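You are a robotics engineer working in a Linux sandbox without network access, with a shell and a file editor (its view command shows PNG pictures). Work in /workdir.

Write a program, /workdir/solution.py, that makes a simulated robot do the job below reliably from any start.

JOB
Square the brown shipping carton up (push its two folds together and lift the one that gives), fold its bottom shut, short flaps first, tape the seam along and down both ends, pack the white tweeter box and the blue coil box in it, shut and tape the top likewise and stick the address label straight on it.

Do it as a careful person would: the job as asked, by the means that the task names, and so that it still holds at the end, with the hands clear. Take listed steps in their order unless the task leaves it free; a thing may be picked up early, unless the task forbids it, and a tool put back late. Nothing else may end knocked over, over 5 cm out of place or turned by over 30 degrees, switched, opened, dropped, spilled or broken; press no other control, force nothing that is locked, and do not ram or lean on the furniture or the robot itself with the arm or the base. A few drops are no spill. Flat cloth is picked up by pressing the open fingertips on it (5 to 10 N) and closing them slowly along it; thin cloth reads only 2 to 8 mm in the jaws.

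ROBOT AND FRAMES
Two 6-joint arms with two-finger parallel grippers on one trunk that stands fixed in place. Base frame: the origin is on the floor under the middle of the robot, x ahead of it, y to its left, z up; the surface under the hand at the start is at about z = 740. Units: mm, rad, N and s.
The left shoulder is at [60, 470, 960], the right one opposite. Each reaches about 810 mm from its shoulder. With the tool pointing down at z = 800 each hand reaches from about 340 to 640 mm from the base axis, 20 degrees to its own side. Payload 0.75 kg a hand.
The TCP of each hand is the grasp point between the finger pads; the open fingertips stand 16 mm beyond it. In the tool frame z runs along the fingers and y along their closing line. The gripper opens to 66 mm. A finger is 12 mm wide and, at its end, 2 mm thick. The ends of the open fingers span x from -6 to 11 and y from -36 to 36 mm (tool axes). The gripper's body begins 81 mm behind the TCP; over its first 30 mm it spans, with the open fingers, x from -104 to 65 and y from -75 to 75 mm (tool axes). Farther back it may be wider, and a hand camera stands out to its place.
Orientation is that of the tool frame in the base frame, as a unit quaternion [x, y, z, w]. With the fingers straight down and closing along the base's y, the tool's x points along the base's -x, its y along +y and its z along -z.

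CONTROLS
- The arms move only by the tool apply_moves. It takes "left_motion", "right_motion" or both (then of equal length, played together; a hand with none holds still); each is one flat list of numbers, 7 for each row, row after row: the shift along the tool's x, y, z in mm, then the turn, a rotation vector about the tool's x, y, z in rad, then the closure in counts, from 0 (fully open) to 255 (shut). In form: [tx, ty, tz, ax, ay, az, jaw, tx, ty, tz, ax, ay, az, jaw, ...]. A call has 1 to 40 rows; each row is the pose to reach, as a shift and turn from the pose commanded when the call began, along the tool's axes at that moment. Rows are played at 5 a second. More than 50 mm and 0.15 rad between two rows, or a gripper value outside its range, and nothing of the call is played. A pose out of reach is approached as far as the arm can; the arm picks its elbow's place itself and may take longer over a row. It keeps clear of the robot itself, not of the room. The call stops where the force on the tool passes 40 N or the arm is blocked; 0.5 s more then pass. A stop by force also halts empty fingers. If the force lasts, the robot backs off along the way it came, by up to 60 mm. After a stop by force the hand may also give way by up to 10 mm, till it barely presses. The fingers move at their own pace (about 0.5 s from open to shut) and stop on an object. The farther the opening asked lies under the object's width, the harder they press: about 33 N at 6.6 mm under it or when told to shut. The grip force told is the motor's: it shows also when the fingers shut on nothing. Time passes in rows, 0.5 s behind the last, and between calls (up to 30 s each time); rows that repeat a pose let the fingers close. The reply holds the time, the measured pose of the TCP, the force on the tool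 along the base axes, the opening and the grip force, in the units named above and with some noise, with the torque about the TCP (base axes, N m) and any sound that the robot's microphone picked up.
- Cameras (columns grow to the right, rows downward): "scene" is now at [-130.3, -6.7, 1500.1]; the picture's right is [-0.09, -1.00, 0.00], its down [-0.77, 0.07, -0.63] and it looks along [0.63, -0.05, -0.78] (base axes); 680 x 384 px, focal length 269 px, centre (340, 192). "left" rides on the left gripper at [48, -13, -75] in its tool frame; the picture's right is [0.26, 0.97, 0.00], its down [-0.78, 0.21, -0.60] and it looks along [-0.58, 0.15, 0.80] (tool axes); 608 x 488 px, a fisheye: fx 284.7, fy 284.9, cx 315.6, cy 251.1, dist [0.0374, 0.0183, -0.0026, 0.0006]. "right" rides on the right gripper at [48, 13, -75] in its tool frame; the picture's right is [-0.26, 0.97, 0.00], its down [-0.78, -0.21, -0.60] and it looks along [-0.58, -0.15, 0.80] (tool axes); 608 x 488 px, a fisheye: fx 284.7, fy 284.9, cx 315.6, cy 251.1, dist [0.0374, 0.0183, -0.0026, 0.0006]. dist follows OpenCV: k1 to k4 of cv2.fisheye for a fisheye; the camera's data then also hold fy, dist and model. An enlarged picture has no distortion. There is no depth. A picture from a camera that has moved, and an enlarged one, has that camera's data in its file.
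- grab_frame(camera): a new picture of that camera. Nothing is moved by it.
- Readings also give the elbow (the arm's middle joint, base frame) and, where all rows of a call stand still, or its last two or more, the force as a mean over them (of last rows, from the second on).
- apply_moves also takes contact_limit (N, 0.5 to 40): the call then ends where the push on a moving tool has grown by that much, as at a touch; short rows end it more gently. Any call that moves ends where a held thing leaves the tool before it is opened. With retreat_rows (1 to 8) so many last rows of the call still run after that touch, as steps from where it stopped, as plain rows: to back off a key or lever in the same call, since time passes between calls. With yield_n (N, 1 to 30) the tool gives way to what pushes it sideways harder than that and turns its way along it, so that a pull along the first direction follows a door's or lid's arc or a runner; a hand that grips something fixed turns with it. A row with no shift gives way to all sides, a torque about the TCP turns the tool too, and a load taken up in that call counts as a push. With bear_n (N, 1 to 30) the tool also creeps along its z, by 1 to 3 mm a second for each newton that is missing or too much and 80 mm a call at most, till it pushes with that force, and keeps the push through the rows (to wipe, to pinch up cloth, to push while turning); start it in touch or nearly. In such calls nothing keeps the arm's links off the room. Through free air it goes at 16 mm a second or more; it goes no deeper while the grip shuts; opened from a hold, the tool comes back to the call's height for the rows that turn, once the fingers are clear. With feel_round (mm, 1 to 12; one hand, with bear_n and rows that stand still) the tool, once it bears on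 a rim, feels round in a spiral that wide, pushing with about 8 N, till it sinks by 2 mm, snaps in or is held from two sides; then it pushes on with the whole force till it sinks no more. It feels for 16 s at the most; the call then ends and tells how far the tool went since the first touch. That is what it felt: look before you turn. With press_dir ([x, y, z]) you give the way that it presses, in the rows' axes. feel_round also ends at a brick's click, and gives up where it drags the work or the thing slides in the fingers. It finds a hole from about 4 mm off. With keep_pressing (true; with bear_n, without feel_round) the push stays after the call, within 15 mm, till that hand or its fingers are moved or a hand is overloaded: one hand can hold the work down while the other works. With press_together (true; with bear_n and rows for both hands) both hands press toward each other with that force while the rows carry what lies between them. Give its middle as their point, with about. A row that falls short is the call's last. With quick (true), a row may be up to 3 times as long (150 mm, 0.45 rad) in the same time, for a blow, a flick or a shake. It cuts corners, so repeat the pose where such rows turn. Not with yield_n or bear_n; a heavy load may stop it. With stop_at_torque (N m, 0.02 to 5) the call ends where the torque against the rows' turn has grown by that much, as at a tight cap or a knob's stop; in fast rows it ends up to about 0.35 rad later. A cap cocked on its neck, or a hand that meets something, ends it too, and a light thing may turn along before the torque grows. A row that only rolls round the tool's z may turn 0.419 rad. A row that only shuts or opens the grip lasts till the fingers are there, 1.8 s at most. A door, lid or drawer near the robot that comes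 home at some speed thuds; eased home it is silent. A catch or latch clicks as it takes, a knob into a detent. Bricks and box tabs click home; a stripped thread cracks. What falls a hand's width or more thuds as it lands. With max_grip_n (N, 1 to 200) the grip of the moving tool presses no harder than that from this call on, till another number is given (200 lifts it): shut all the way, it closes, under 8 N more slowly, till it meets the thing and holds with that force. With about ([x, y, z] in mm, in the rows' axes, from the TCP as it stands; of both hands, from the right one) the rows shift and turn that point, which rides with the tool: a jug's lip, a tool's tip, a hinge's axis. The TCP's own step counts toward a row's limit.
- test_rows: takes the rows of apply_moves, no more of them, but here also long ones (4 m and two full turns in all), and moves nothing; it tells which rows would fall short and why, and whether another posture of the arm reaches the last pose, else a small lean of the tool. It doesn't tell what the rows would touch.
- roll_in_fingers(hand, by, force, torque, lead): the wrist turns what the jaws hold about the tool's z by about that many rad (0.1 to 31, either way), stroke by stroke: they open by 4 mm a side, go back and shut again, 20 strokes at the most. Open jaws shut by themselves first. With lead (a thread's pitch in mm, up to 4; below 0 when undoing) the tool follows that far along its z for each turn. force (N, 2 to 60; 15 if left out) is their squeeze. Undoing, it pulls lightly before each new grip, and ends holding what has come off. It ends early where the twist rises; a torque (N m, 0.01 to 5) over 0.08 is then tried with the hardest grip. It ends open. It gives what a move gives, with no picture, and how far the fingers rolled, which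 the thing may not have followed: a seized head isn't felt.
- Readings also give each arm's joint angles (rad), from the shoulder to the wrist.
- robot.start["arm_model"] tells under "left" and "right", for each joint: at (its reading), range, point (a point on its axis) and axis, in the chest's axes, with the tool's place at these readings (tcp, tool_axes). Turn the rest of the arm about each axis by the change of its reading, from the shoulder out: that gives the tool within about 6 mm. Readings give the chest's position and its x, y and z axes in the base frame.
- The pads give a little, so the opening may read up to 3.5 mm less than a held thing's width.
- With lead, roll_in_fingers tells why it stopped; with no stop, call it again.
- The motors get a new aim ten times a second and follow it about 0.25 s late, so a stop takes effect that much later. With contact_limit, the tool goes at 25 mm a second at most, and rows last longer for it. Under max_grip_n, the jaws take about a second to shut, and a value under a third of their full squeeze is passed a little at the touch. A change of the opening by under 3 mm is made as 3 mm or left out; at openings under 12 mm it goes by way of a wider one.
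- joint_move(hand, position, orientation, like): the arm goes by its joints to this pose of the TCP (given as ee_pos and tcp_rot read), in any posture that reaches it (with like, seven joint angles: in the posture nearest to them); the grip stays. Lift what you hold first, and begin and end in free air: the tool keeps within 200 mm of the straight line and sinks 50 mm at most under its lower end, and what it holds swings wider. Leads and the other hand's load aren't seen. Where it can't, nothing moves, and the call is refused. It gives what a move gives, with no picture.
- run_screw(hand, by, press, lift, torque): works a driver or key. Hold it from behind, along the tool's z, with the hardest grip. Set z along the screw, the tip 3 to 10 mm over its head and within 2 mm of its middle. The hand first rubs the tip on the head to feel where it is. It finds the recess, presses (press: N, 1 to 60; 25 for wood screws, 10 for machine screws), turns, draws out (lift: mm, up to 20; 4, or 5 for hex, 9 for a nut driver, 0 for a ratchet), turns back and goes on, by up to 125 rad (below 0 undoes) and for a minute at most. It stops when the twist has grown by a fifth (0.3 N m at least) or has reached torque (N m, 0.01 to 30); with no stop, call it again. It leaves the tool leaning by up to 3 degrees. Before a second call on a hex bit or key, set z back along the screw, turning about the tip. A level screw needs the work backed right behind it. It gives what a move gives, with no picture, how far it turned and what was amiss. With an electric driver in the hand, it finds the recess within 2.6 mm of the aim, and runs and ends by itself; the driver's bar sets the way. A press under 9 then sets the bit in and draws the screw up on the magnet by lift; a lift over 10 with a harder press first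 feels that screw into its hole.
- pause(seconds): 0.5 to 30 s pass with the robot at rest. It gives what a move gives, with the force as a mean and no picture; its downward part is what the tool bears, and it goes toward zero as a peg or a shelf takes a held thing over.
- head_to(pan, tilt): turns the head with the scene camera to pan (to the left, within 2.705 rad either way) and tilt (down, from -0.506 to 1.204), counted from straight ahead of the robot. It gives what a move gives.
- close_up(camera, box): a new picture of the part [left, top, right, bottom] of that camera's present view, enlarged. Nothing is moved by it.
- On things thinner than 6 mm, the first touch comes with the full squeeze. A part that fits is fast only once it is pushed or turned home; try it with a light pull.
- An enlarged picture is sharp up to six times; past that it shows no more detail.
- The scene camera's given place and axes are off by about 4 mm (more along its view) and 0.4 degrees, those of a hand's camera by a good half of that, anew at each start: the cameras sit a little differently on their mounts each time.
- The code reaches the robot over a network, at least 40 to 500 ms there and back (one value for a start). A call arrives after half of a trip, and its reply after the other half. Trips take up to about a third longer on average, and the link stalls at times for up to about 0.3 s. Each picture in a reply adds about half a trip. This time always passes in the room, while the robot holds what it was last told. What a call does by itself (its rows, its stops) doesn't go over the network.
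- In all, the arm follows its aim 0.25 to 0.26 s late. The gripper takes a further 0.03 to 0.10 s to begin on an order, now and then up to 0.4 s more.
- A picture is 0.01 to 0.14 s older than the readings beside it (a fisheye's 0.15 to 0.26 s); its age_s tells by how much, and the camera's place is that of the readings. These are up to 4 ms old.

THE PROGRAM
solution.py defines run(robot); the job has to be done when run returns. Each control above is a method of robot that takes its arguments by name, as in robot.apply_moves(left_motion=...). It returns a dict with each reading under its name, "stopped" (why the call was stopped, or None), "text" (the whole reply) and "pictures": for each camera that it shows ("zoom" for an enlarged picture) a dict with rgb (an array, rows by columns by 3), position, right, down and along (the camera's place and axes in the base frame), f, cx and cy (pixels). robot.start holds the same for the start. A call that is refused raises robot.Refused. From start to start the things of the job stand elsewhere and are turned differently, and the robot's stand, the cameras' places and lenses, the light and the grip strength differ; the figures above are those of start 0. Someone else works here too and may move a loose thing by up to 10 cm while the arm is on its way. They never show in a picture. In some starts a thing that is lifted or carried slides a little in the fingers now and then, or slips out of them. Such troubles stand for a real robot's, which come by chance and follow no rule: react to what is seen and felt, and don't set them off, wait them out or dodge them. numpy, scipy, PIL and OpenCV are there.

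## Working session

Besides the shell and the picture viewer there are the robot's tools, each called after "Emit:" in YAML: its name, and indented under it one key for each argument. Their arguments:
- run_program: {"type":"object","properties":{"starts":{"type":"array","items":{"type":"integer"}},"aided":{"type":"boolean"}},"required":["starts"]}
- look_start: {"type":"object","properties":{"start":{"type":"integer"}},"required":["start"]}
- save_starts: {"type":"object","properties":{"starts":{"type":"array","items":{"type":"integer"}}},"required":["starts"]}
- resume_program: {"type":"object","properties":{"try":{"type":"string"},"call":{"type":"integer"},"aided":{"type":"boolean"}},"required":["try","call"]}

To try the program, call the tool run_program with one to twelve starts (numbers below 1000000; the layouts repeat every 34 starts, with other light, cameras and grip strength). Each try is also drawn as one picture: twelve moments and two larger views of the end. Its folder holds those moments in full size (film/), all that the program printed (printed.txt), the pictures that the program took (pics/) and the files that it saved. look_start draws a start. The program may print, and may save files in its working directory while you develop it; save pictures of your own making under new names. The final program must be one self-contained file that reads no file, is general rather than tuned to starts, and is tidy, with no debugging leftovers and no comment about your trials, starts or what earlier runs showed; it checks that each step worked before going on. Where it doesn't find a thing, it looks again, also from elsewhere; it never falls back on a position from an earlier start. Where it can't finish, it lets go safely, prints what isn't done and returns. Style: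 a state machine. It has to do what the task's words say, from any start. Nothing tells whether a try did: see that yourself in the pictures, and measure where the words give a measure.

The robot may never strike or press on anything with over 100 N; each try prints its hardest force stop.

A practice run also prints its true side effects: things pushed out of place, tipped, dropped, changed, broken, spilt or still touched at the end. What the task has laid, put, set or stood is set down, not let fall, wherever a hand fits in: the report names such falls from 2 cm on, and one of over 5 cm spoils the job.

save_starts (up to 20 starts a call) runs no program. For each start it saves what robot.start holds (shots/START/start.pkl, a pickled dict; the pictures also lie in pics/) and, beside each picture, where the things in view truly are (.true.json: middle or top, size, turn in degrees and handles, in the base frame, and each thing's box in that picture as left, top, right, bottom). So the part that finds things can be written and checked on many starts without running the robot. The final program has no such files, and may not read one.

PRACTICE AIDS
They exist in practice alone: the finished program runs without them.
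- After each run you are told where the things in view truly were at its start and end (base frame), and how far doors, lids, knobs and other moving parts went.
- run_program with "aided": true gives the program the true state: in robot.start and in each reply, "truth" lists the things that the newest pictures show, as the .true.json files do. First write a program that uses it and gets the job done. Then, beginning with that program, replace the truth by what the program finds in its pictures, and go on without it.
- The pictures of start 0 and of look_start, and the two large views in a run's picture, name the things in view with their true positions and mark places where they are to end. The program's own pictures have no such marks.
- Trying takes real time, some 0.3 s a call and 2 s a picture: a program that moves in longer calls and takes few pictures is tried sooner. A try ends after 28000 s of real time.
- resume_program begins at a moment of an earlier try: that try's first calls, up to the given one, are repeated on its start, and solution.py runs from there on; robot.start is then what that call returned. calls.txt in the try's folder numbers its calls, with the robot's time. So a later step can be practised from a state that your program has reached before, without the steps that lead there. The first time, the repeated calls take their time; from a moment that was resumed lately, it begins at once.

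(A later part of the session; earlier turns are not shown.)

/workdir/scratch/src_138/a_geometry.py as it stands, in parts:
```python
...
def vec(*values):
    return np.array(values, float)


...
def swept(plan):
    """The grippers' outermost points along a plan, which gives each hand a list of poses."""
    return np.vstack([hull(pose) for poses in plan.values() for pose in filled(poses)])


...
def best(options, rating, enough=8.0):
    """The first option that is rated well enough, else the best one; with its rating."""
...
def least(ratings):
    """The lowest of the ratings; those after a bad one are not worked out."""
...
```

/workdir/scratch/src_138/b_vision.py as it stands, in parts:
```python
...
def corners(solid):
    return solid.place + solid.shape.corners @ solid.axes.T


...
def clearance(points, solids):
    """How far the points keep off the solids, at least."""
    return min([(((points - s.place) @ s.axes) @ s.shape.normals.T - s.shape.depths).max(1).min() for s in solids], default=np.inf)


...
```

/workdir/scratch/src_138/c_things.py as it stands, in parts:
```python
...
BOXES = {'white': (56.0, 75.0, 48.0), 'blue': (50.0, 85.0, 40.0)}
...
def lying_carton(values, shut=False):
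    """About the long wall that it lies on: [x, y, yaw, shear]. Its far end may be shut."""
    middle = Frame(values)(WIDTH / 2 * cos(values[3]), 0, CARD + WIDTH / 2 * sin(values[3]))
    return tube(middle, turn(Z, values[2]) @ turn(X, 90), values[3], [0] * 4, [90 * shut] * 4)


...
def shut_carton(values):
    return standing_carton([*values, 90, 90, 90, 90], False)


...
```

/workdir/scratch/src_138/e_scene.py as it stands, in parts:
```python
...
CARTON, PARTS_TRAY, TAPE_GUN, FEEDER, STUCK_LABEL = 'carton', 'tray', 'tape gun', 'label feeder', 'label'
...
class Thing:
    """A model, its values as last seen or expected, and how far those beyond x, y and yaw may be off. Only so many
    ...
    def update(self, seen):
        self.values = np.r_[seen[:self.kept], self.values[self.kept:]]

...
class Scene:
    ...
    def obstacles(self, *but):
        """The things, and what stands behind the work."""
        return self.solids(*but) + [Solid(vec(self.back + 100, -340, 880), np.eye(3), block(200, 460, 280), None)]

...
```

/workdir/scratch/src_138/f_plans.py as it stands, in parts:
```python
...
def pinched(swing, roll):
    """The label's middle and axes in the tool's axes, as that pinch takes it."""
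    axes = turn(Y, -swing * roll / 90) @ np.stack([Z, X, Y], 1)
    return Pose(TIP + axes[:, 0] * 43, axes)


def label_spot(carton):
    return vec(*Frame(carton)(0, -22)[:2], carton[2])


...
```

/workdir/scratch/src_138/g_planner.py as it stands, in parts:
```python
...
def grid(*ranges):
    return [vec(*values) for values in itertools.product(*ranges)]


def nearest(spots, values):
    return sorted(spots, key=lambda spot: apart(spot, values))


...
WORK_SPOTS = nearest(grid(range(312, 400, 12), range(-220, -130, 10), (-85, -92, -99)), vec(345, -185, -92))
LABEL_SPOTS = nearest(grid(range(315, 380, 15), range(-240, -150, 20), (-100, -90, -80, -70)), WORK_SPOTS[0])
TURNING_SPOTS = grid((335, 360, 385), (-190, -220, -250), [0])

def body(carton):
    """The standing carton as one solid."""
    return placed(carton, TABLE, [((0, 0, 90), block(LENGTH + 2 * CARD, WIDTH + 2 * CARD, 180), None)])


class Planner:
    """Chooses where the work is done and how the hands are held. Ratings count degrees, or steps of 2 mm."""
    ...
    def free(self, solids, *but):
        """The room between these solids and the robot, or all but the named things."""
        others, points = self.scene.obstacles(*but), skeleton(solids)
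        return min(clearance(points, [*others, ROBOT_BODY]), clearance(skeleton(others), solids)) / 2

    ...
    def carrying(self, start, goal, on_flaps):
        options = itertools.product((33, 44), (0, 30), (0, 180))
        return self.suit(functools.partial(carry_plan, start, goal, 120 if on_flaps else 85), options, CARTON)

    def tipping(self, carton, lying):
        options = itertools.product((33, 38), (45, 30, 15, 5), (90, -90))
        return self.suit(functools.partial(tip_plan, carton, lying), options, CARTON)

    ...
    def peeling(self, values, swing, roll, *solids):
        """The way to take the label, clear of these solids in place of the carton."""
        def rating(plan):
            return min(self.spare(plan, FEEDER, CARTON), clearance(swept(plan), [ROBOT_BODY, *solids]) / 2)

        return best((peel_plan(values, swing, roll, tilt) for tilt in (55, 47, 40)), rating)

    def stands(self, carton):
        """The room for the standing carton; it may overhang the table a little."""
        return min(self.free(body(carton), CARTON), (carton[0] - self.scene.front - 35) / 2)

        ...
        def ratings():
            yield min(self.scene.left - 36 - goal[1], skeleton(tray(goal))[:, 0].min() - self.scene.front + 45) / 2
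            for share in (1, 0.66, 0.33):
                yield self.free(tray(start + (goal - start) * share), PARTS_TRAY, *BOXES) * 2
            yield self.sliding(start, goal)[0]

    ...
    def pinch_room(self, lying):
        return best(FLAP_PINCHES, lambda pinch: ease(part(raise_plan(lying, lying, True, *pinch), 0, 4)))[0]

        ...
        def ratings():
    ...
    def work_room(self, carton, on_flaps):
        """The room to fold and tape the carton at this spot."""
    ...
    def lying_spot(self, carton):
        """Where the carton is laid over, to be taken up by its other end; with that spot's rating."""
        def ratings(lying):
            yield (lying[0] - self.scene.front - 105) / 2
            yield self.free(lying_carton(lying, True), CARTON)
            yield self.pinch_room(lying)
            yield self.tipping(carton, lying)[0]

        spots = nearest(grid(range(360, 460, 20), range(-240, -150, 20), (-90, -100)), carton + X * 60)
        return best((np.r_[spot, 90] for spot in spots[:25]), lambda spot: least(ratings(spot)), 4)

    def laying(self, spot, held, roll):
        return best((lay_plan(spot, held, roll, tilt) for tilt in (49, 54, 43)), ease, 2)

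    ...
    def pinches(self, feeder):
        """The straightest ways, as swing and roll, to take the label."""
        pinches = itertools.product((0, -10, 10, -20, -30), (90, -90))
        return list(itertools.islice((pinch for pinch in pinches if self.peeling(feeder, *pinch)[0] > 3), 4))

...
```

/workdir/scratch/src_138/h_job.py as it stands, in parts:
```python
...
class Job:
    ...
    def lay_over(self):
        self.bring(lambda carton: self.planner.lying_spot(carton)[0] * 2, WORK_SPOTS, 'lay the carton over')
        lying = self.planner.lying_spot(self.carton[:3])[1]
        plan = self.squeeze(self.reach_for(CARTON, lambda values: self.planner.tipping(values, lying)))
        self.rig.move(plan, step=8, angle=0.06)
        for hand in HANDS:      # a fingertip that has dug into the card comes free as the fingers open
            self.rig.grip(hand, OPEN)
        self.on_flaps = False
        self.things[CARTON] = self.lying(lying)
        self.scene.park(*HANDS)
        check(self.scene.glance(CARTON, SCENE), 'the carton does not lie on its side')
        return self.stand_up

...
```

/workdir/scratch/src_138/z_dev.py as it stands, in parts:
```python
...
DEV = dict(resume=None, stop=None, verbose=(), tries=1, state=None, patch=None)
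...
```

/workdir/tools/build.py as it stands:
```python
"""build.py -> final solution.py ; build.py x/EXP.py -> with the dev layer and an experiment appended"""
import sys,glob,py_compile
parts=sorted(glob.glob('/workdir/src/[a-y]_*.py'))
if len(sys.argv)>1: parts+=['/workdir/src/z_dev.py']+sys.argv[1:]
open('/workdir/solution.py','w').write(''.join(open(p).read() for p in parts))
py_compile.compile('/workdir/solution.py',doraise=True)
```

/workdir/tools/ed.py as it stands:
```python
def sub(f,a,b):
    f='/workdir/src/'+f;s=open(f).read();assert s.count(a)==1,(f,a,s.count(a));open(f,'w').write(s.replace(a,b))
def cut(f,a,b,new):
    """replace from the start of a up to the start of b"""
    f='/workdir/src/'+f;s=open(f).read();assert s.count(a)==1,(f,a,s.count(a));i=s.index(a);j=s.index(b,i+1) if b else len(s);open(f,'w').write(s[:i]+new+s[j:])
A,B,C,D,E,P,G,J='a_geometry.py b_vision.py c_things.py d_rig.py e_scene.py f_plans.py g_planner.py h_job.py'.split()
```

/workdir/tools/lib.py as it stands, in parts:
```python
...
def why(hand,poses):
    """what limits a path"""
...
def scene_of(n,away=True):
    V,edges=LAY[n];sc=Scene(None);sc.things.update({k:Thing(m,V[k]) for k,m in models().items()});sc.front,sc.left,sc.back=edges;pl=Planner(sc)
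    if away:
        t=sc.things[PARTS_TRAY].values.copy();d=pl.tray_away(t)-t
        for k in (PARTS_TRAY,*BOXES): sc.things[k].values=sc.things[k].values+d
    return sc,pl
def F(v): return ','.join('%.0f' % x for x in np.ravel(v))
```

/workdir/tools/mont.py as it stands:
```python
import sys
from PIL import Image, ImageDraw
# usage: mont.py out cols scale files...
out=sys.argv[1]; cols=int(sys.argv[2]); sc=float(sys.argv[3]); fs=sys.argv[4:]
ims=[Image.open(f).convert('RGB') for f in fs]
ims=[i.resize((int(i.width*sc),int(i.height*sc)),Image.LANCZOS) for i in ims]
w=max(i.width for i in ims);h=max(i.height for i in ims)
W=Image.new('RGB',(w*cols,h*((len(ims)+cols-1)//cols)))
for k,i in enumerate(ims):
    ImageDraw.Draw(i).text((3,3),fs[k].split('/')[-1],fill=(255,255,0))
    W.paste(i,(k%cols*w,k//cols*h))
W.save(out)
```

```bash
cd /workdir; cat src/e_scene.py
```

```text
# ---------------------------------------------------------------- the scene

CARTON, PARTS_TRAY, TAPE_GUN, FEEDER, STUCK_LABEL = 'carton', 'tray', 'tape gun', 'label feeder', 'label'
WORKPLACE = vec(440, -280, TABLE)
TABLE_TOP = Solid(WORKPLACE - Z * 50, np.eye(3), block(1000, 1400, 100), None)
ROBOT_BODY = Solid(PLATFORM - vec(300, 0, 30), np.eye(3), block(600, 1200, 60), None)
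PARK = {LEFT: Pose(vec(240, 230, 1040), tool(-50), OPEN), RIGHT: Pose(vec(300, -740, 1060), tool(0), OPEN)}
OVERHEAD = {LEFT: Pose(vec(310, -40, 1020), tool(-60, 50, 180), OPEN), RIGHT: Pose(vec(380, -400, 1060), tool(20, 45, 180), OPEN)}
# Place, azimuth, tilt and roll of varied postures in which the hand cameras see the table.
POSTURES = {LEFT: [(250, 70, 940, -80, 40, 0), (360, 40, 950, -120, 40, 0), (290, 60, 920, -40, 40, 180),
                   (340, -30, 920, 10, 20, 180), (310, -30, 920, 0, 40, 0), (270, -120, 930, -90, 50, 180),
                   (420, -140, 920, -80, 50, 180)],
            RIGHT: [(270, -600, 920, 120, 30, 0), (270, -590, 900, 40, 50, 0), (350, -580, 930, 40, 40, 180),
                    (400, -180, 950, 70, 50, 180), (340, -20, 950, -10, 0, 0), (370, -70, 920, -10, 50, 180),
                    (290, -180, 920, -20, 50, 180)]}


class Thing:
    """A model, its values as last seen or expected, and how far those beyond x, y and yaw may be off. Only so many
    values are kept from a look; the others stay as expected."""

    def __init__(self, model, values, spread=(), kept=3):
        self.model, self.values, self.spread, self.kept = model, vec(*values), vec(12, 12, 6, *spread), kept

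    def at(self, place):
        return Thing(self.model, [*place[:2], *self.values[2:]], self.spread[3:], self.kept)

    def update(self, seen):
        self.values = np.r_[seen[:self.kept], self.values[self.kept:]]

    @property
    def solids(self):
        return self.model(self.values)

    @property
    def corners(self):
        return np.vstack([corners(solid) for solid in self.solids])

    @property
    def place(self):
        return at(self.values, TABLE)

    @property
    def yaw(self):
        return self.values[2]


def taped(picture, line, across):
    """Whether tape covers both sides of a line on the carton: it is of a warmer colour than the card beside it."""
    def warmth(aside):
        return sample(picture, 'warm', project(picture, np.array(line) + across * aside))

    return all((warmth(side * 10) - np.minimum(warmth(-50), warmth(50)) > 0.22).mean() > 0.8 for side in (-1, 1))


def gripper(pose):
    """The gripper as solids."""
    parts = [((-6, 0, -130), block(68, 152, 116)), ((-78, 0, -112), block(76, 44, 46))]
    for side, pad in ((-1, -pose.gap / 2), (1, pose.gap / 2)):
        parts += [((0, pad + side * 8, -14), block(24, 16, 56)), ((0, pad + side * 17, -56), block(56, 26, 32))]
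    return [Solid(pose.place + pose.axes @ vec(*offset), pose.axes, shape, None) for offset, shape in parts]


def raised(hand, pose, z, inward):
    """The pose lifted till its lowest point is at z, and drawn in: by so much, or as far as the arm's reach asks."""
    lift = max(z - hull(pose)[:, 2].min(), 0)
    w = wrist(hand, pose) + Z * lift
    if lift:
        inward = max(inward, norm(w[:2]) - np.sqrt(582 ** 2 - w[2] ** 2))
    return shifted(pose, Z * lift - unit(at(w, 0)) * inward)


def route(hand, start, goal, obstacles, load):
    """Poses from start to goal: up as far as needed, across by the joints, and down. The load: points in the tool's axes."""
    def clear(pose):
        return clearance(np.vstack([hull(pose), pose.place + load @ pose.axes.T]), obstacles)

    best, ends = (-np.inf, None), [(pose.place, clear(pose)) for pose in (start, goal)]
    for (out, back), z in itertools.product(((0, 0), (70, 0), (0, 70)), (0, 830, 870, 910, 950, 990, 1030, 1070)):
        a, b = raised(hand, start, z, out), raised(hand, goal._replace(gap=start.gap), z, back)
        qa, qb = inverse(hand, a), inverse(hand, b)
        n = int(np.abs((qb - qa) * vec(2.5, 2.5, 2, 1, 1, 1)).max() / 0.11) + 1
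        path = [between(start, a, k / 4) for k in range(1, 4) if norm(a.place - start.place) > 1]
        path += [forward(hand, qa + (qb - qa) * k / n)._replace(gap=start.gap) for k in range(n + 1)]
        path += [between(b, goal, k / 4) for k in range(1, 5)]
        spare = min(min(clear(pose) - min(28, *(c + 0.2 * norm(pose.place - p) for p, c in ends)), room(hand, pose) * 5)
                    for pose in path)
        best = max(best, (spare, path), key=lambda rated: rated[0])
        if spare > -3:
            break
    check(best[0] > -14, f'there is no free way for the {hand} hand')
    return best[1]


class Scene:
    """The things on the table, the looks that find them, and the hands' ways between them."""

    def __init__(self, rig):
        self.rig, self.things = rig, {}
        self.front, self.left, self.back = 220.0, 180.0, 590.0
        self.free_hands = HANDS

    def solids(self, *but):
        return [solid for name, thing in self.things.items() if name not in but for solid in thing.solids]

    def obstacles(self, *but):
        """The things, and what stands behind the work."""
        return self.solids(*but) + [Solid(vec(self.back + 100, -340, 880), np.eye(3), block(200, 460, 280), None)]

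    def travel(self, hand, goal, load=TIP, **options):
        """Takes a hand through free air to the goal; after a stop it goes on slowly."""
        arm, other = self.rig.arms[hand], self.rig.arms[HANDS[hand == LEFT]]
        for step in (40, 15, 15):
            arm.trim[:] = 0
            way = functools.partial(route, hand, obstacles=[TABLE_TOP, *self.obstacles(), *gripper(other.aim)], load=load)
            try:
                path = way(arm.aim, goal)
            except Trouble:
                aside = PARK[hand]._replace(gap=arm.aim.gap)
                path = way(arm.aim, aside) + way(aside, goal)
            with contextlib.suppress(Stopped):
                self.rig.move({hand: path}, step, 0.13, **options)
                if norm(arm.lag) < 15:
                    arm.play += arm.shortfall()[0] * [[0.08], [0.2]]
                    return
                self.rig.take_over(hand)
        raise Trouble(f'the {hand} hand is held up on its way')

    def park(self, *hands):
        for hand in hands:
            arm = self.rig.arms[hand]
            if norm(arm.aim.place - PARK[hand].place) > 1:
                self.travel(hand, PARK[hand]._replace(gap=arm.aim.gap))

    def table_edge(self):
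        """The strip where the table's front edge shows; it may be as brown as the card."""
        return Solid(vec(self.front - 21, WORKPLACE[1], TABLE - 1), np.eye(3), block(48, 1400, 1), 'card')

    def in_front(self, thing):
        """What may hide the thing, or be taken for it."""
        return ([ROBOT_BODY, self.table_edge()] + [solid for other in self.things.values() if other is not thing for solid in other.solids]
                + [solid for arm in self.rig.arms.values() for solid in gripper(arm.pose._replace(gap=arm.gap))])

    def match(self, thing, pictures, reach):
        """The thing's best fit: at its last place, or where its colours show near there."""
        others = self.in_front(thing)
        guesses = thing.values, search(pictures[0], thing.model, thing.values, reach, range(-30, 31, 6), others)
        fits = [fit(lambda values: (thing.model(values), pictures), guess, thing.spread, others) for guess in guesses]
        return max(fits, key=lambda found: found.count * found.share)

    def glance(self, name, *cameras, reach=110):
        """Looks at a thing with the hands where they are; tells whether it was seen."""
        thing = self.things[name]
        found = self.match(thing, [self.rig.look(camera, thing.corners) for camera in cameras], reach)
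        if found.sure:
            thing.update(found.values)
        return found.sure

    def locate(self, name):
        """Finds a thing with empty hands: where it was, else with the hands out of the way, else anywhere."""
        if not self.glance(name, SCENE):
            self.park(*self.free_hands)
            self.seek(name, self.things[name], turns=88)
        return self.things[name]

    def overview(self, camera):
        """A picture of the whole table; a hand goes overhead for it, and back."""
        if camera == SCENE:
            return self.rig.look(SCENE)
        self.travel(camera, OVERHEAD[camera], rest=6)
        picture = self.rig.look(camera)
        self.park(camera)
        return picture

    def sight(self, name, thing, picture, reach, turns):
        """Searches an overview for the thing and rates the find: by a close look, else by the hand camera's picture."""
        self.things[name] = thing
        thing.values = search(picture, thing.model, thing.values, reach, range(-turns, turns + 1, 8), self.in_front(thing))
        found = self.match(thing, [self.rig.look(SCENE, thing.corners)], 25)
        if not found.sure and picture['camera'] != SCENE:
            found = self.match(thing, [picture], 25)
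        thing.update(found.values)
        return found.share ** 2 * found.count * found.sure

    def seek(self, name, *ways, reach=160, turns=180):
        """Looks for a thing that rests in one of these ways, and gives the number of that way. It looks near the last
        place, then all over the table; with the scene camera, then from above with the hand cameras."""
        hands = sorted(self.free_hands, key=lambda hand: norm(OVERHEAD[hand].place - ways[0].place))
        for picture in map(self.overview, (SCENE, *hands)):
            for middle, radius in ((ways[0].place, reach), (WORKPLACE, 480)):
                finds = [way.at(middle) for way in ways]
                ratings = [self.sight(name, thing, picture, radius, turns) for thing in finds]
                self.things[name] = finds[np.argmax(ratings)] if max(ratings) else ways[0]
                if max(ratings):
                    return np.argmax(ratings)
        raise Trouble(f'the {name} cannot be found')

    def measure(self, hand, held, solids_at):
        """Where a held thing is from the pose that the hand aims at, as the scene camera and the right one see it."""
        aim, errors = self.rig.arms[hand].aim, self.rig.arms[RIGHT].errors

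        def moved(values):
            return Pose(values[:3] + matrix(values[3:6]) @ held.place, matrix(values[3:6]) @ held.axes)

        def solids(values):
            return solids_at(aim.place + aim.axes @ moved(values).place, aim.axes @ moved(values).axes)

        def model(values):
            return solids(values), [far, corrected(near, errors + np.pad(values[6:], (0, 7)))]

        far, near = self.rig.look(SCENE, skeleton(solids(np.zeros(6)))), self.rig.look(RIGHT)
        fits = (fit(model, np.eye(11)[4] * pivot, [8, 8, 8, 0.12, 0.12, 0.004] + [0.006] * 5, self.in_front(None), (40, 25, 14, 8, 5, 4))
                for pivot in (0, 0.2, -0.2, 0.4))
        found = best(fits, lambda found: found.share, 0.5)[1]
        check(found.share > 0.3 and found.count >= 20, f'the {hand} hand has lost what it held')
        return moved(found.values)

    def reach_for(self, name, planner):
        """Takes the hands to the start of the plan for a thing, and follows the thing if it is moved meanwhile."""
        thing = self.locate(name)
        for _ in range(4):
            plan, before = planner(thing.values), thing.values
            for hand, poses in plan.items():
                self.travel(hand, poses[0], rest=4)
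            if not (self.glance(name, SCENE, *plan) or self.glance(name, SCENE)):
                self.park(*self.free_hands)
                self.locate(name)
            elif apart(thing.values, before) < 12:
                return offset(plan, dict.fromkeys(plan, at(thing.values - before, 0)))
        raise Trouble(f'the {name} does not stay in its place')

    def survey(self):
        """Finds the job's things and the table's edges."""
        self.seek('blue', Thing(functools.partial(box, 'blue'), (WORKPLACE[0] - 80, 0, 0)))
        self.seek('white', Thing(functools.partial(box, 'white'), self.things['blue'].values))
        self.seek(PARTS_TRAY, Thing(tray, (self.things['blue'].values + self.things['white'].values) / 2))
        self.seek(CARTON, Thing(flat_carton, (*WORKPLACE[:2], 0)))
        self.face_carton()
        self.seek(TAPE_GUN, Thing(resting_gun, self.things[CARTON].place * vec(1, 1, 0) - Y * 320))
        self.seek(FEEDER, Thing(feeder, self.things[PARTS_TRAY].place * vec(1, 1, 0) + X * 150), turns=80)
        self.find_edges()

    def face_carton(self):
        """The flat carton's outline is the same either way round; the slots between its flaps tell the way."""
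        carton = self.things[CARTON]
        picture = self.rig.look(SCENE, carton.corners)
        grid = np.stack(np.meshgrid(np.arange(-60.0, 61), np.r_[-115:-65:4, 65:115:4], [12.0], indexing='ij'), -1)
        pixels = project(picture, carton.place + grid.reshape(-1, 3) @ turn(Z, carton.yaw).T)
        light = sample(picture, 'light', pixels).reshape(grid.shape[:2]).mean(1)
        if light[85:106].min() - light[70:].mean() < light[15:36].min() - light[:51].mean():
            carton.values[2] += 180
        carton.values[2] = wrap(carton.yaw + 90) - 90

    def find_edges(self):
        """How far the table's top shows toward the robot and to the left, and how far the things reach back."""
        half, cell = 130, 5
        plain = from_above(self.rig.look(SCENE), 'white', WORKPLACE, half, cell) > 0.5
        x, y = (WORKPLACE[:2] + np.arange(-half, half + 1)[:, None] * cell).T
        self.front = x[(x < 400) & (plain[:, (-760 < y) & (y < 60)].mean(1) < 0.15)].max(initial=200) + cell
        self.left = y[(y > 40) & (plain[(self.front < x) & (x < 620)].mean(0) < 0.15)].min(initial=200) - cell
        self.back = max(self.back, self.things[CARTON].corners[:, 0].max())

    def calibrate(self):
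        """Fits the things' places, the joints' offsets and the cameras' mounts to pictures from many postures."""
        things, pictures = list(self.things.values()), []
        for hand in HANDS:
            for posture in POSTURES[hand]:
                self.travel(hand, Pose(vec(*posture[:3]), tool(*posture[3:]), OPEN), rest=6)
                pictures.append(self.rig.look(hand))
            self.park(hand)
        pictures += [self.rig.look(SCENE, self.things[name].corners) for name in (CARTON, PARTS_TRAY, TAPE_GUN, FEEDER)]

        postures = sum(picture['camera'] in HANDS for picture in pictures)
        parts = np.cumsum([36, 3 * len(things)])

        def model(values):
            errors, places, play = np.split(values, parts)
            errors = dict(zip((*HANDS, SCENE), errors.reshape(3, 12)))
            play = np.pad(play.reshape(-1, 5), ((0, len(pictures) - postures), (0, 7)))
            return ([solid for thing, own in zip(things, places.reshape(-1, 3)) for solid in thing.model(own)],
                    [corrected(picture, errors[picture['camera']] + own) for picture, own in zip(pictures, play)])

        arm = np.r_[np.radians([0.7, 0.7, 0.7, 2, 1.5, 2.5]), [2.5] * 3, [0.0045] * 3]
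        head = np.r_[[1e-6] * 6, [4] * 3, [0.005] * 3]
        found = fit(model, np.r_[np.zeros(36), np.ravel([thing.values for thing in things]), np.zeros(5 * postures)],
                    np.r_[arm, arm, head, [12, 12, 3] * len(things), [0.002] * 5 * postures], (), (30, 20, 12, 8, 5, 4))
        check(found.share > 0.6, 'the pictures do not agree')
        for hand, errors in zip(HANDS, found.values[:24].reshape(2, 12)):
            self.rig.arms[hand].recalibrate(errors)
        self.rig.head_errors = found.values[24:36]
        for thing, values in zip(things, found.values[36:parts[1]].reshape(-1, 3)):
            thing.values = values
```

```bash
cd /workdir/tools; cat > /tmp/l4.py <<'E'
import sys; sys.path.insert(0,'/workdir/tools')
from lib import *
sc,pl=scene_of(4)
print({k:F(t.values) for k,t in sc.things.items()})
for on in (True,False):
  print('on_flaps',on)
  for yaw in (-85,-92,-99):
    print(yaw)
    for x in range(312,400,12):
        print(x,' '.join('%4.0f'%least([pl.stands(vec(x,y,yaw)),pl.work_room(vec(x,y,yaw),on)]) for y in range(-270,-130,10)))
E
time python3 /tmp/l4.py
```

```text
{'carton': '373,-439,-65', 'tray': '313,23,79', 'white': '304,-21,77', 'blue': '322,67,81', 'tape gun': '254,-748,5', 'label feeder': '461,-99,10'}
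on_flaps True
-85
312  -61  -44  -27   -6   -2   -0    1    1   -4   -5   -5   -6  -11  -16
324  -66  -49  -32   -9   -2   -0    1    1   -4   -5   -5   -6  -11  -16
336  -72  -54  -37  -15   -2   -0   -1   -2   -3   -5   -5   -5  -10  -15
348  -78   -3   -3   -4   -5   -6   -7   -8   -8   -9  -10  -11  -11  -15
360  -84   -3   -7  -10  -11  -11  -12  -13  -14  -14  -15  -16  -17  -17
372  -91   -2   -7  -12  -16  -17  -17  -18  -19  -20  -21  -22  -23  -23
384   -3   -4   -6  -11  -16  -21  -23  -24  -25  -26  -26  -27  -28  -29
396   -5   -9  -11  -12  -16  -21  -26  -29  -30  -31  -32  -32  -33  -34
-92
312  -49  -32  -10    0    1    2    3    3   -2   -5   -5   -5  -10  -15
324  -58  -41  -24   -4    0   -0   -1   -2   -2   -5   -5   -5  -10  -15
336  -67  -50   -4   -4   -4   -5   -6   -7   -7   -8   -9  -10  -10  -15
348  -77  -60   -4   -9   -9  -10  -11  -12  -12  -13  -14  -15  -16  -16
360  -87  -70   -4   -9  -14  -15  -16  -17  -17  -18  -19  -20  -21  -22
372   -1   -4   -5   -9  -14  -19  -21  -22  -22  -23  -24  -25  -26  -27
384   -1   -6   -9  -12  -15  -20  -25  -27  -28  -28  -29  -30  -31  -32
396   -2   -7  -12  -15  -15  -20  -25  -30  -33  -33  -34  -35  -36  -36
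-99
312  -64  -47  -30   -9   -2   -2   -3   -1   -2   -5   -5   -5   -9  -14
324  -74  -57  -40   -4   -4   -5   -5   -6   -6   -7   -7   -8  -10  -15
336  -84  -67  -50   -5   -9   -9  -10  -11  -11  -12  -12  -13  -13  -16
348  -95  -78   -1   -6  -11  -14  -15  -15  -16  -17  -18  -18  -19  -19
360 -106   -1   -5   -7  -12  -17  -19  -20  -21  -21  -22  -23  -24  -24
372 -117   -2   -7   -9  -13  -17  -22  -24  -25  -26  -26  -27  -28  -29
384 -129   -3   -8  -13  -13  -18  -23  -28  -29  -30  -31  -32  -32  -33
396 -142   -4   -9  -14  -19  -19  -24  -29  -34  -35  -35  -36  -37  -38
on_flaps False
-85
312   -9    1    3    5    5    6    2    0   -4   -5   -5   -6  -11  -16
324  -15   -2    3    4    5    5    3   -0   -4   -5   -5   -6  -11  -16
336  -29   -7    2    1    0   -0   -1   -2   -3   -5   -5   -5  -10  -15
348  -38   -3   -3   -4   -5   -6   -7   -8   -8   -9  -10  -11  -11  -15
360  -47   -3   -7  -10  -11  -11  -12  -13  -14  -14  -15  -16  -17  -17
372  -57   -2   -7  -12  -16  -17  -17  -18  -19  -20  -21  -22  -23  -23
384   -3   -4   -6  -11  -16  -21  -23  -24  -25  -26  -26  -27  -28  -29
396   -5   -9  -11  -12  -16  -21  -26  -29  -30  -31  -32  -32  -33  -34
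-92
312  -17   -3    5    6    5    5    3   -0   -2   -5   -5   -5  -10  -15
324  -31   -8    1    1    0   -0   -1   -2   -2   -5   -5   -5  -10  -15
336  -40  -20   -4   -4   -4   -5   -6   -7   -7   -8   -9  -10  -10  -15
348  -50  -33   -4   -9   -9  -10  -11  -12  -12  -13  -14  -15  -16  -16
360  -61  -43   -4   -9  -14  -15  -16  -17  -17  -18  -19  -20  -21  -22
372   -1   -4   -5   -9  -14  -19  -21  -22  -22  -23  -24  -25  -26  -27
384   -1   -6   -9  -12  -15  -20  -25  -27  -28  -28  -29  -30  -31  -32
396   -2   -7  -12  -15  -15  -20  -25  -30  -33  -33  -34  -35  -36  -36
-99
312  -38  -16   -3   -1   -1   -2   -3   -1   -2   -5   -5   -5   -9  -14
324  -48  -31   -9   -4   -4   -5   -5   -6   -6   -7   -7   -8  -10  -15
336  -59  -42  -25   -5   -9   -9  -10  -11  -11  -12  -12  -13  -13  -16
348  -70  -52   -1   -6  -11  -14  -15  -15  -16  -17  -18  -18  -19  -19
360  -81   -1   -5   -7  -12  -17  -19  -20  -21  -21  -22  -23  -24  -24
372  -93   -2   -7   -9  -13  -17  -22  -24  -25  -26  -26  -27  -28  -29
384 -105   -3   -8  -13  -13  -18  -23  -28  -29  -30  -31  -32  -32  -33
396 -117   -4   -9  -14  -19  -19  -24  -29  -34  -35  -35  -36  -37  -38
real	0m8.367s
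user	0m8.228s
sys	0m0.118s
```

View /workdir/runs/138_start276/film/09_{0}.png

```text
The path /workdir/runs/138_start276/film/09_{0}.png does not exist. Please provide a valid path.
```

```bash
cd /workdir/tools; cat > /tmp/l4.py <<'E'
import sys; sys.path.insert(0,'/workdir/tools')
from lib import *
sc,pl=scene_of(4)
def show(a,b,on=True):
    a,b=vec(*a),vec(*b)
    r,plan=pl.carrying(a,b,on)
    print(F(a),'->',F(b),'carry %.1f'%r,[ (h[0],why(h,p),'%.0f'%(clearance(swept({h:p}),sc.obstacles(CARTON))/2)) for h,p in plan.items()],'free',[round(pl.free(body(a+(b-a)*s),CARTON),1) for s in (0,.25,.5,.75,1)])
for a in ((351,-267,-89),(345,-270,-90),(330,-250,-90),(325,-290,-90)):
    show(a,(312,-200,-92)); show(a,(312,-220,-92))
print([ (F(s.place),F(np.ptp(corners(s),axis=0))) for s in sc.things[FEEDER].solids])
show((312,-200,-92),(335,-250,-60)); show((312,-200,-92),(315,-260,-92))
E
time python3 /tmp/l4.py; cd ..; python3 tools/mont.py scratch/m.png 2 1 runs/138_start276/film/0[4-7]*
```

```text
351,-267,-89 -> 312,-200,-92 carry 13.7 [('l', ' 14 q3lo@1', '31'), ('r', ' 23 rad@9', '60')] free [np.float64(2.9), np.float64(-4.1), np.float64(-1.6), np.float64(0.9), np.float64(3.3)]
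351,-267,-89 -> 312,-220,-92 carry 9.7 [('l', ' 14 q3lo@1', '31'), ('r', ' 10 q6hi@9', '68')] free [np.float64(2.9), np.float64(-2.6), np.float64(-0.8), np.float64(1.6), np.float64(4.9)]
345,-270,-90 -> 312,-200,-92 carry 13.5 [('l', ' 14 q3lo@1', '31'), ('r', ' 23 rad@9', '65')] free [np.float64(4.9), np.float64(-2.6), np.float64(-0.6), np.float64(1.4), np.float64(3.3)]
345,-270,-90 -> 312,-220,-92 carry 9.7 [('l', ' 14 q3lo@1', '31'), ('r', ' 10 q6hi@9', '66')] free [np.float64(4.9), np.float64(-1.0), np.float64(0.2), np.float64(2.1), np.float64(4.9)]
330,-250,-90 -> 312,-200,-92 carry 18.8 [('l', ' 19 q3lo@1', '30'), ('r', ' 23 rad@9', '71')] free [np.float64(0.4), np.float64(1.4), np.float64(2.0), np.float64(2.4), np.float64(3.3)]
330,-250,-90 -> 312,-220,-92 carry 9.7 [('l', ' 19 q3lo@1', '30'), ('r', ' 10 q6hi@9', '76')] free [np.float64(0.4), np.float64(1.3), np.float64(2.3), np.float64(3.6), np.float64(4.9)]
325,-290,-90 -> 312,-200,-92 carry 16.6 [('l', ' 17 q2hi@1', '28'), ('r', ' 23 rad@9', '62')] free [np.float64(14.0), np.float64(4.9), np.float64(4.3), np.float64(3.8), np.float64(3.3)]
325,-290,-90 -> 312,-220,-92 carry 9.7 [('l', ' 17 q2hi@1', '28'), ('r', ' 10 q6hi@9', '62')] free [np.float64(14.0), np.float64(5.9), np.float64(5.1), np.float64(4.6), np.float64(4.9)]
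[('491,-94,776', '127,135,72'), ('461,-99,815', '127,95,0')]
312,-200,-92 -> 335,-250,-60 carry 18.1 [('l', ' 18 plat@5', '31'), ('r', ' 23 rad@0', '18')] free [np.float64(3.3), np.float64(6.9), np.float64(9.5), np.float64(10.9), np.float64(11.9)]
312,-200,-92 -> 315,-260,-92 carry 15.8 [('l', ' 16 q3lo@7', '31'), ('r', ' 23 rad@0', '71')] free [np.float64(3.3), np.float64(3.7), np.float64(5.0), np.float64(5.4), np.float64(6.2)]
real	0m1.576s
user	0m1.664s
sys	0m0.062s
```

View /workdir/scratch/m.png

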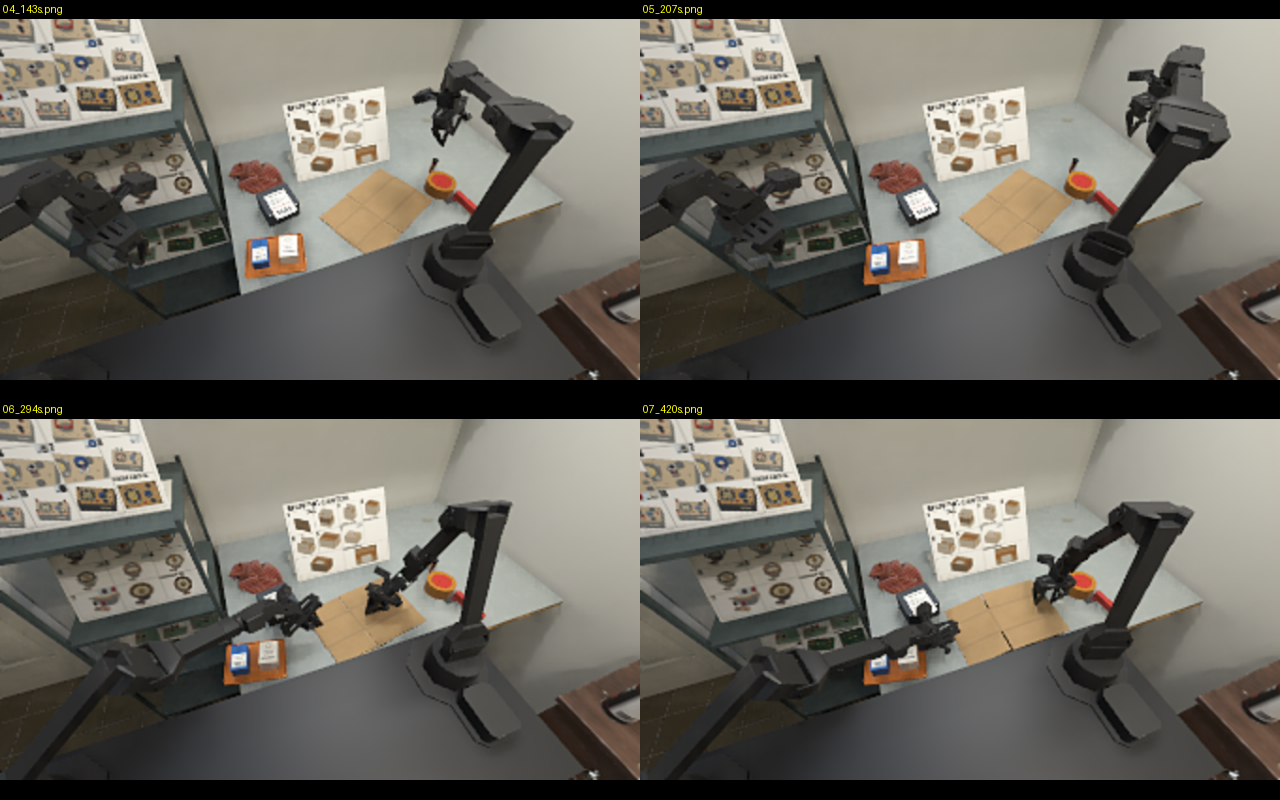

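```bash
cd /workdir; cat x/l4.py; cd tools; python3 - <<'E'
from ed import *
sub(G,"TURNING_SPOTS = grid((335, 360, 385), (-190, -220, -250), [0])","TURNING_SPOTS = grid((335, 360, 385), (-190, -220, -250), [0]) + grid((318, 338, 355), (-265, -290), [0])")
E
cd ..; cat > x/l4.py <<'E'
DEV.update(tries=1)
_st=Planner.stroke
def _s(self,start,goal,*a):
    t=time.time(); e=_st(self,start,goal,*a); print('\n   stroke',F(start),'->',F(e),'goal',F(goal),'%.0fs'%(time.time()-t),end=' '); return e
Planner.stroke=_s
E
python3 tools/build.py x/l4.py; time python3 tools/mock.py 4
```

```text
_s = Planner.stroke
def _st(self, start, goal, *a):
    e = _s(self, start, goal, *a); print('\n', F(start), '->', F(e), 'goal', F(goal), end=' '); return e
Planner.stroke = _st
DEV.update(stop=['push_open'])
survey 0 | make_room 6 | lay_out 17 | 
   stroke 373,-439,-65 -> 350,-370,-68 goal 330,-380,-88 5s 
   stroke 350,-370,-68 -> 350,-370,-78 goal 330,-380,-88 4s 
   stroke 350,-370,-78 -> 350,-400,-78 goal 330,-380,-88 4s 
   stroke 350,-400,-78 -> 350,-370,-78 goal 330,-380,-88 2s 
   stroke 350,-370,-78 -> 350,-400,-78 goal 330,-380,-88 4s 
   stroke 350,-400,-78 -> 350,-370,-78 goal 330,-380,-88 3s push_open 49 | raise_fold 62 | overbend 63 | stand_up 73 | fold_short 84 | fold_long 94 | hold_flaps 105 | take_gun 111 | tape 119 | check_tape 132 | hold_flaps 134 | 
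   stroke 312,-200,-272 -> 335,-250,-232 goal 312,-200,-92 9s 
   stroke 335,-250,-232 -> 335,-250,-202 goal 312,-200,-92 8s 
   stroke 335,-250,-202 -> 338,-265,-152 goal 312,-200,-92 6s 
   stroke 338,-265,-152 -> 318,-265,-112 goal 312,-200,-92 1s 
   stroke 318,-265,-112 -> 318,-265,-92 goal 312,-200,-92 0s 
   stroke 318,-265,-92 -> 312,-200,-92 goal 312,-200,-92 0s take_gun 188 | tape 194 | check_tape 207 | lay_over 209 | lay_over: there is no room to lay the carton over
calls 213
mock 4 calls 213 rows 2751 pics 3
real	1m30.184s
user	1m30.086s
sys	0m0.148s
```

```bash
cd /workdir/tools; cat > /tmp/l4.py <<'E'
import sys; sys.path.insert(0,'/workdir/tools')
from lib import *
sc,pl=scene_of(4)
for c in ((312,-220,-92),(318,-265,-92),(318,-290,-90),(318,-290,-100),(335,-290,-90),(318,-310,-90),(318,-265,-80)):
    c=vec(*c);print(F(c),'stands %.0f'%pl.stands(c))
    for x in (345,360,380):
      for yaw in (-90,-100,-80):
        row=[]
        for y in (-260,-280,-300,-320):
            l=vec(x,y,yaw,90);fr=pl.free(lying_carton(l,True),CARTON)
            row.append('%3.0f/%3.0f/%3.0f'%(fr,pl.pinch_room(l),pl.tipping(c,l)[0]) if fr>0 else '%3.0f        '%fr)
        if any('/' in r for r in row): print('  ',x,yaw,' | '.join(row))
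E
time python3 /tmp/l4.py
```

```text
312,-220,-92 stands 5
   345 -90   5/  9/ -1 |   9/  9/-14 |  18/  9/-52 |  20/ 10/-85
   345 -100   5/  9/-51 |  13/  9/-83 |  13/  9/-115 |  13/  9/-149
   345 -80  13/  9/ -1 |  13/ 10/ -1 |  13/ 10/ -3 |  13/ 10/-38
   360 -90   0/  9/ -3 |  10/  9/-35 |  16/  9/-67 |  22/ 10/-100
   360 -100   3/  9/-69 |   9/  9/-100 |  16/  9/-133 |  19/  8/-167
   360 -80   7/  9/ -1 |   9/ 10/ -1 |  14/ 10/-13 |  19/ 10/-52
   380 -90  -0         |   6/ 10/-57 |  11/ 10/-89 |  20/ 10/-122
   380 -100  -1         |   6/ 11/-125 |  14/ 11/-157 |  22/  9/-191
   380 -80  -1         |   6/ 10/ -4 |  16/ 10/-38 |  19/ 10/-71
318,-265,-92 stands 5
   345 -90   5/  9/  3 |   9/  9/-14 |  18/  9/-52 |  20/ 10/-85
   345 -100   5/  9/-51 |  13/  9/-83 |  13/  9/-115 |  13/  9/-149
   345 -80  13/  9/  3 |  13/ 10/  3 |  13/ 10/ -3 |  13/ 10/-38
   360 -90   0/  9/ -3 |  10/  9/-35 |  16/  9/-67 |  22/ 10/-100
   360 -100   3/  9/-69 |   9/  9/-100 |  16/  9/-133 |  19/  8/-167
   360 -80   7/  9/  3 |   9/ 10/  3 |  14/ 10/-13 |  19/ 10/-52
   380 -90  -0         |   6/ 10/-57 |  11/ 10/-89 |  20/ 10/-122
   380 -100  -1         |   6/ 11/-125 |  14/ 11/-157 |  22/  9/-191
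   380 -80  -1         |   6/ 10/ -4 |  16/ 10/-38 |  19/ 10/-71
318,-290,-90 stands 13
   345 -90   5/  9/  5 |   9/  9/-14 |  18/  9/-52 |  20/ 10/-85
   345 -100   5/  9/-51 |  13/  9/-83 |  13/  9/-115 |  13/  9/-149
   345 -80  13/  9/  7 |  13/ 10/  6 |  13/ 10/ -3 |  13/ 10/-38
   360 -90   0/  9/ -3 |  10/  9/-35 |  16/  9/-67 |  22/ 10/-100
   360 -100   3/  9/-69 |   9/  9/-100 |  16/  9/-133 |  19/  8/-167
   360 -80   7/  9/  6 |   9/ 10/  5 |  14/ 10/-13 |  19/ 10/-52
   380 -90  -0         |   6/ 10/-57 |  11/ 10/-89 |  20/ 10/-122
   380 -100  -1         |   6/ 11/-125 |  14/ 11/-157 |  22/  9/-191
   380 -80  -1         |   6/ 10/ -4 |  16/ 10/-38 |  19/ 10/-71
318,-290,-100 stands 18
   345 -90   5/  9/ -7 |   9/  9/-14 |  18/  9/-52 |  20/ 10/-85
   345 -100   5/  9/-51 |  13/  9/-83 |  13/  9/-115 |  13/  9/-149
   345 -80  13/  9/ -7 |  13/ 10/ -7 |  13/ 10/ -7 |  13/ 10/-38
   360 -90   0/  9/ -7 |  10/  9/-35 |  16/  9/-67 |  22/ 10/-100
   360 -100   3/  9/-69 |   9/  9/-100 |  16/  9/-133 |  19/  8/-167
   360 -80   7/  9/ -7 |   9/ 10/ -7 |  14/ 10/-13 |  19/ 10/-52
   380 -90  -0         |   6/ 10/-57 |  11/ 10/-89 |  20/ 10/-122
   380 -100  -1         |   6/ 11/-125 |  14/ 11/-157 |  22/  9/-191
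   380 -80  -1         |   6/ 10/ -7 |  16/ 10/-38 |  19/ 10/-71
335,-290,-90 stands 15
   345 -90   5/  9/  5 |   9/  9/-14 |  18/  9/-52 |  20/ 10/-85
   345 -100   5/  9/-51 |  13/  9/-83 |  13/  9/-115 |  13/  9/-149
   345 -80  13/  9/  7 |  13/ 10/  6 |  13/ 10/ -3 |  13/ 10/-38
   360 -90   0/  9/ -3 |  10/  9/-35 |  16/  9/-67 |  22/ 10/-100
   360 -100   3/  9/-69 |   9/  9/-100 |  16/  9/-133 |  19/  8/-167
   360 -80   7/  9/  6 |   9/ 10/  5 |  14/ 10/-13 |  19/ 10/-52
   380 -90  -0         |   6/ 10/-57 |  11/ 10/-89 |  20/ 10/-122
   380 -100  -1         |   6/ 11/-125 |  14/ 11/-157 |  22/  9/-191
   380 -80  -1         |   6/ 10/ -4 |  16/ 10/-38 |  19/ 10/-71
318,-310,-90 stands 23
   345 -90   5/  9/  5 |   9/  9/-14 |  18/  9/-52 |  20/ 10/-85
   345 -100   5/  9/-51 |  13/  9/-83 |  13/  9/-115 |  13/  9/-149
   345 -80  13/  9/  7 |  13/ 10/  6 |  13/ 10/ -3 |  13/ 10/-38
   360 -90   0/  9/ -3 |  10/  9/-35 |  16/  9/-67 |  22/ 10/-100
   360 -100   3/  9/-69 |   9/  9/-100 |  16/  9/-133 |  19/  8/-167
   360 -80   7/  9/  6 |   9/ 10/  5 |  14/ 10/-13 |  19/ 10/-52
   380 -90  -0         |   6/ 10/-57 |  11/ 10/-89 |  20/ 10/-122
   380 -100  -1         |   6/ 11/-125 |  14/ 11/-157 |  22/  9/-191
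   380 -80  -1         |   6/ 10/ -4 |  16/ 10/-38 |  19/ 10/-71
318,-265,-80 stands 17
   345 -90   5/  9/  5 |   9/  9/-14 |  18/  9/-52 |  20/ 10/-85
   345 -100   5/  9/-51 |  13/  9/-83 |  13/  9/-115 |  13/  9/-149
   345 -80  13/  9/  9 |  13/ 10/  9 |  13/ 10/ -3 |  13/ 10/-38
   360 -90   0/  9/ -3 |  10/  9/-35 |  16/  9/-67 |  22/ 10/-100
   360 -100   3/  9/-69 |   9/  9/-100 |  16/  9/-133 |  19/  8/-167
   360 -80   7/  9/  9 |   9/ 10/  6 |  14/ 10/-13 |  19/ 10/-52
   380 -90  -0         |   6/ 10/-57 |  11/ 10/-89 |  20/ 10/-122
   380 -100  -1         |   6/ 11/-125 |  14/ 11/-157 |  22/  9/-191
   380 -80  -1         |   6/ 10/ -4 |  16/ 10/-38 |  19/ 10/-71
real	0m53.933s
user	0m54.041s
sys	0m0.064s
```

```bash
cd /workdir/tools; python3 - <<'E'
from ed import *
sub(G,"""        spots = nearest(grid(range(360, 460, 20), range(-240, -150, 20), (-90, -100)), carton + X * 60)
        return best((np.r_[spot, 90] for spot in spots[:25]), lambda spot: least(ratings(spot)), 4)""",
"""        spots = nearest(grid(range(360, 460, 20), range(-240, -150, 20), (-90, -100)), carton + X * 60)[:25]
        return best((np.r_[spot, 90] for spot in spots + grid((360, 345), (-260, -280), [-80])), lambda spot: least(ratings(spot)), 4)""")
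sub(G,"TURNING_SPOTS =","TIPPING_SPOTS = WORK_SPOTS + grid((335, 320), [-265], [-82])\nTURNING_SPOTS =")
sub(J,"[0] * 2, WORK_SPOTS, 'lay the carton over')","[0] * 2, TIPPING_SPOTS, 'lay the carton over')")
E
cd ..; python3 tools/build.py x/l4.py; time python3 tools/mock.py 4 | tail -n +14
```

```text
   stroke 312,-200,-92 -> 312,-220,-85 goal 312,-220,-85 0s stand_up2 229 | pack2 239 | pack2 249 | fold_short2 258 | 
   stroke 345,-290,-90 -> 312,-220,-85 goal 312,-220,-85 0s fold_long2 276 | hold_flaps2 285 | take_gun2 292 | tape2 298 | check_tape2 311 | hold_flaps2 313 | 
   stroke 312,-220,-265 -> 335,-220,-245 goal 312,-220,-85 11s 
   stroke 335,-220,-245 -> 338,-265,-235 goal 312,-220,-85 15s 
   stroke 338,-265,-235 -> 335,-250,-205 goal 312,-220,-85 15s 
   stroke 335,-250,-205 -> 355,-290,-155 goal 312,-220,-85 5s 
   stroke 355,-290,-155 -> 338,-265,-155 goal 312,-220,-85 8s 
   stroke 338,-265,-155 -> 335,-250,-145 goal 312,-220,-85 10s 
   stroke 335,-250,-145 -> 335,-250,-115 goal 312,-220,-85 7s 
   stroke 335,-250,-115 -> 318,-265,-85 goal 312,-220,-85 0s 
   stroke 318,-265,-85 -> 312,-220,-85 goal 312,-220,-85 0s take_gun2 402 | tape2 408 | check_tape2 421 | take_label2 423 | take_label: there is no room to stick the label on
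calls 427
mock 4 calls 427 rows 5645 pics 5
real	2m32.023s
user	2m31.980s
sys	0m0.165s
```

```bash
cd /workdir/tools; cat > /tmp/l4.py <<'E'
import sys; sys.path.insert(0,'/workdir/tools')
from lib import *
sc,pl=scene_of(4)
for b in BOXES: del sc.things[b]
fd=sc.things[FEEDER].values; sc.things[CARTON]=Thing(shut_carton,(312,-220,-85))
P=pl.pinches(fd);print(P,[(p,round(pl.peeling(fd,*p)[0])) for p in itertools.product((0,-10,10,-20,-30,20),(90,-90))])
for c in grid((315,335),(-240,-265,-290,-315),(-90,-80,-70)):
    print(F(c),'st %.0f'%pl.stands(c),[(round(pl.peeling(fd,*p,*shut_carton(c))[0]),[round(pl.laying(label_spot(c),pinched(p[0]+s,p[1]),p[1])[0]) for s in (-4,4)]) for p in P])
E
time python3 /tmp/l4.py
```

```text
[(-20, 90), (-30, 90), (-30, -90)] [((0, 90), -96), ((0, -90), -96), ((-10, 90), -37), ((-10, -90), -37), ((10, 90), -158), ((10, -90), -158), ((-20, 90), 6), ((-20, -90), -5), ((-30, 90), 12), ((-30, -90), 4), ((20, 90), -278), ((20, -90), -221)]
315,-240,-90 st 6 [(-1, [-75, -37]), (6, [-132, -86]), (4, [-132, -86])]
315,-240,-80 st 16 [(0, [-31, -2]), (2, [-76, -39]), (4, [-76, -39])]
315,-240,-70 st 11 [(-1, [1, 8]), (0, [-30, -2]), (1, [-30, -2])]
315,-265,-90 st 8 [(5, [-118, -79]), (12, [-176, -129]), (4, [-176, -129])]
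315,-265,-80 st 18 [(5, [-73, -44]), (11, [-119, -81]), (4, [-119, -81])]
315,-265,-70 st 11 [(3, [-40, -20]), (7, [-72, -46]), (4, [-72, -46])]
315,-290,-90 st 13 [(5, [-163, -123]), (12, [-222, -174]), (4, [-222, -174])]
315,-290,-80 st 19 [(5, [-117, -88]), (12, [-163, -126]), (4, [-163, -126])]
315,-290,-70 st 11 [(5, [-84, -67]), (12, [-116, -89]), (4, [-116, -89])]
315,-315,-90 st 25 [(5, [-210, -169]), (10, [-269, -221]), (4, [-292, -221])]
315,-315,-80 st 19 [(5, [-163, -134]), (12, [-210, -172]), (4, [-234, -172])]
315,-315,-70 st 11 [(5, [-130, -113]), (11, [-162, -135]), (4, [-162, -135])]
335,-240,-90 st -2 [(-1, [-96, -55]), (5, [-155, -107]), (4, [-155, -107])]
335,-240,-80 st 6 [(-1, [-50, -14]), (3, [-97, -58]), (4, [-97, -58])]
335,-240,-70 st 12 [(0, [-10, 2]), (0, [-49, -16]), (1, [-49, -16])]
335,-265,-90 st 2 [(5, [-139, -98]), (12, [-198, -150]), (4, [-198, -150])]
335,-265,-80 st 8 [(5, [-92, -61]), (11, [-140, -101]), (4, [-140, -101])]
335,-265,-70 st 17 [(5, [-57, -38]), (10, [-91, -63]), (4, [-91, -63])]
335,-290,-90 st 15 [(5, [-184, -142]), (12, [-244, -195]), (4, [-244, -195])]
335,-290,-80 st 11 [(5, [-136, -105]), (12, [-184, -145]), (4, [-184, -145])]
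335,-290,-70 st 21 [(5, [-101, -82]), (12, [-135, -107]), (4, [-135, -107])]
335,-315,-90 st 20 [(5, [-230, -188]), (10, [-292, -242]), (4, [-292, -242])]
335,-315,-80 st 20 [(5, [-182, -151]), (12, [-231, -191]), (4, [-231, -191])]
335,-315,-70 st 21 [(5, [-146, -128]), (12, [-181, -152]), (4, [-181, -152])]
real	0m4.658s
user	0m4.693s
sys	0m0.091s
```

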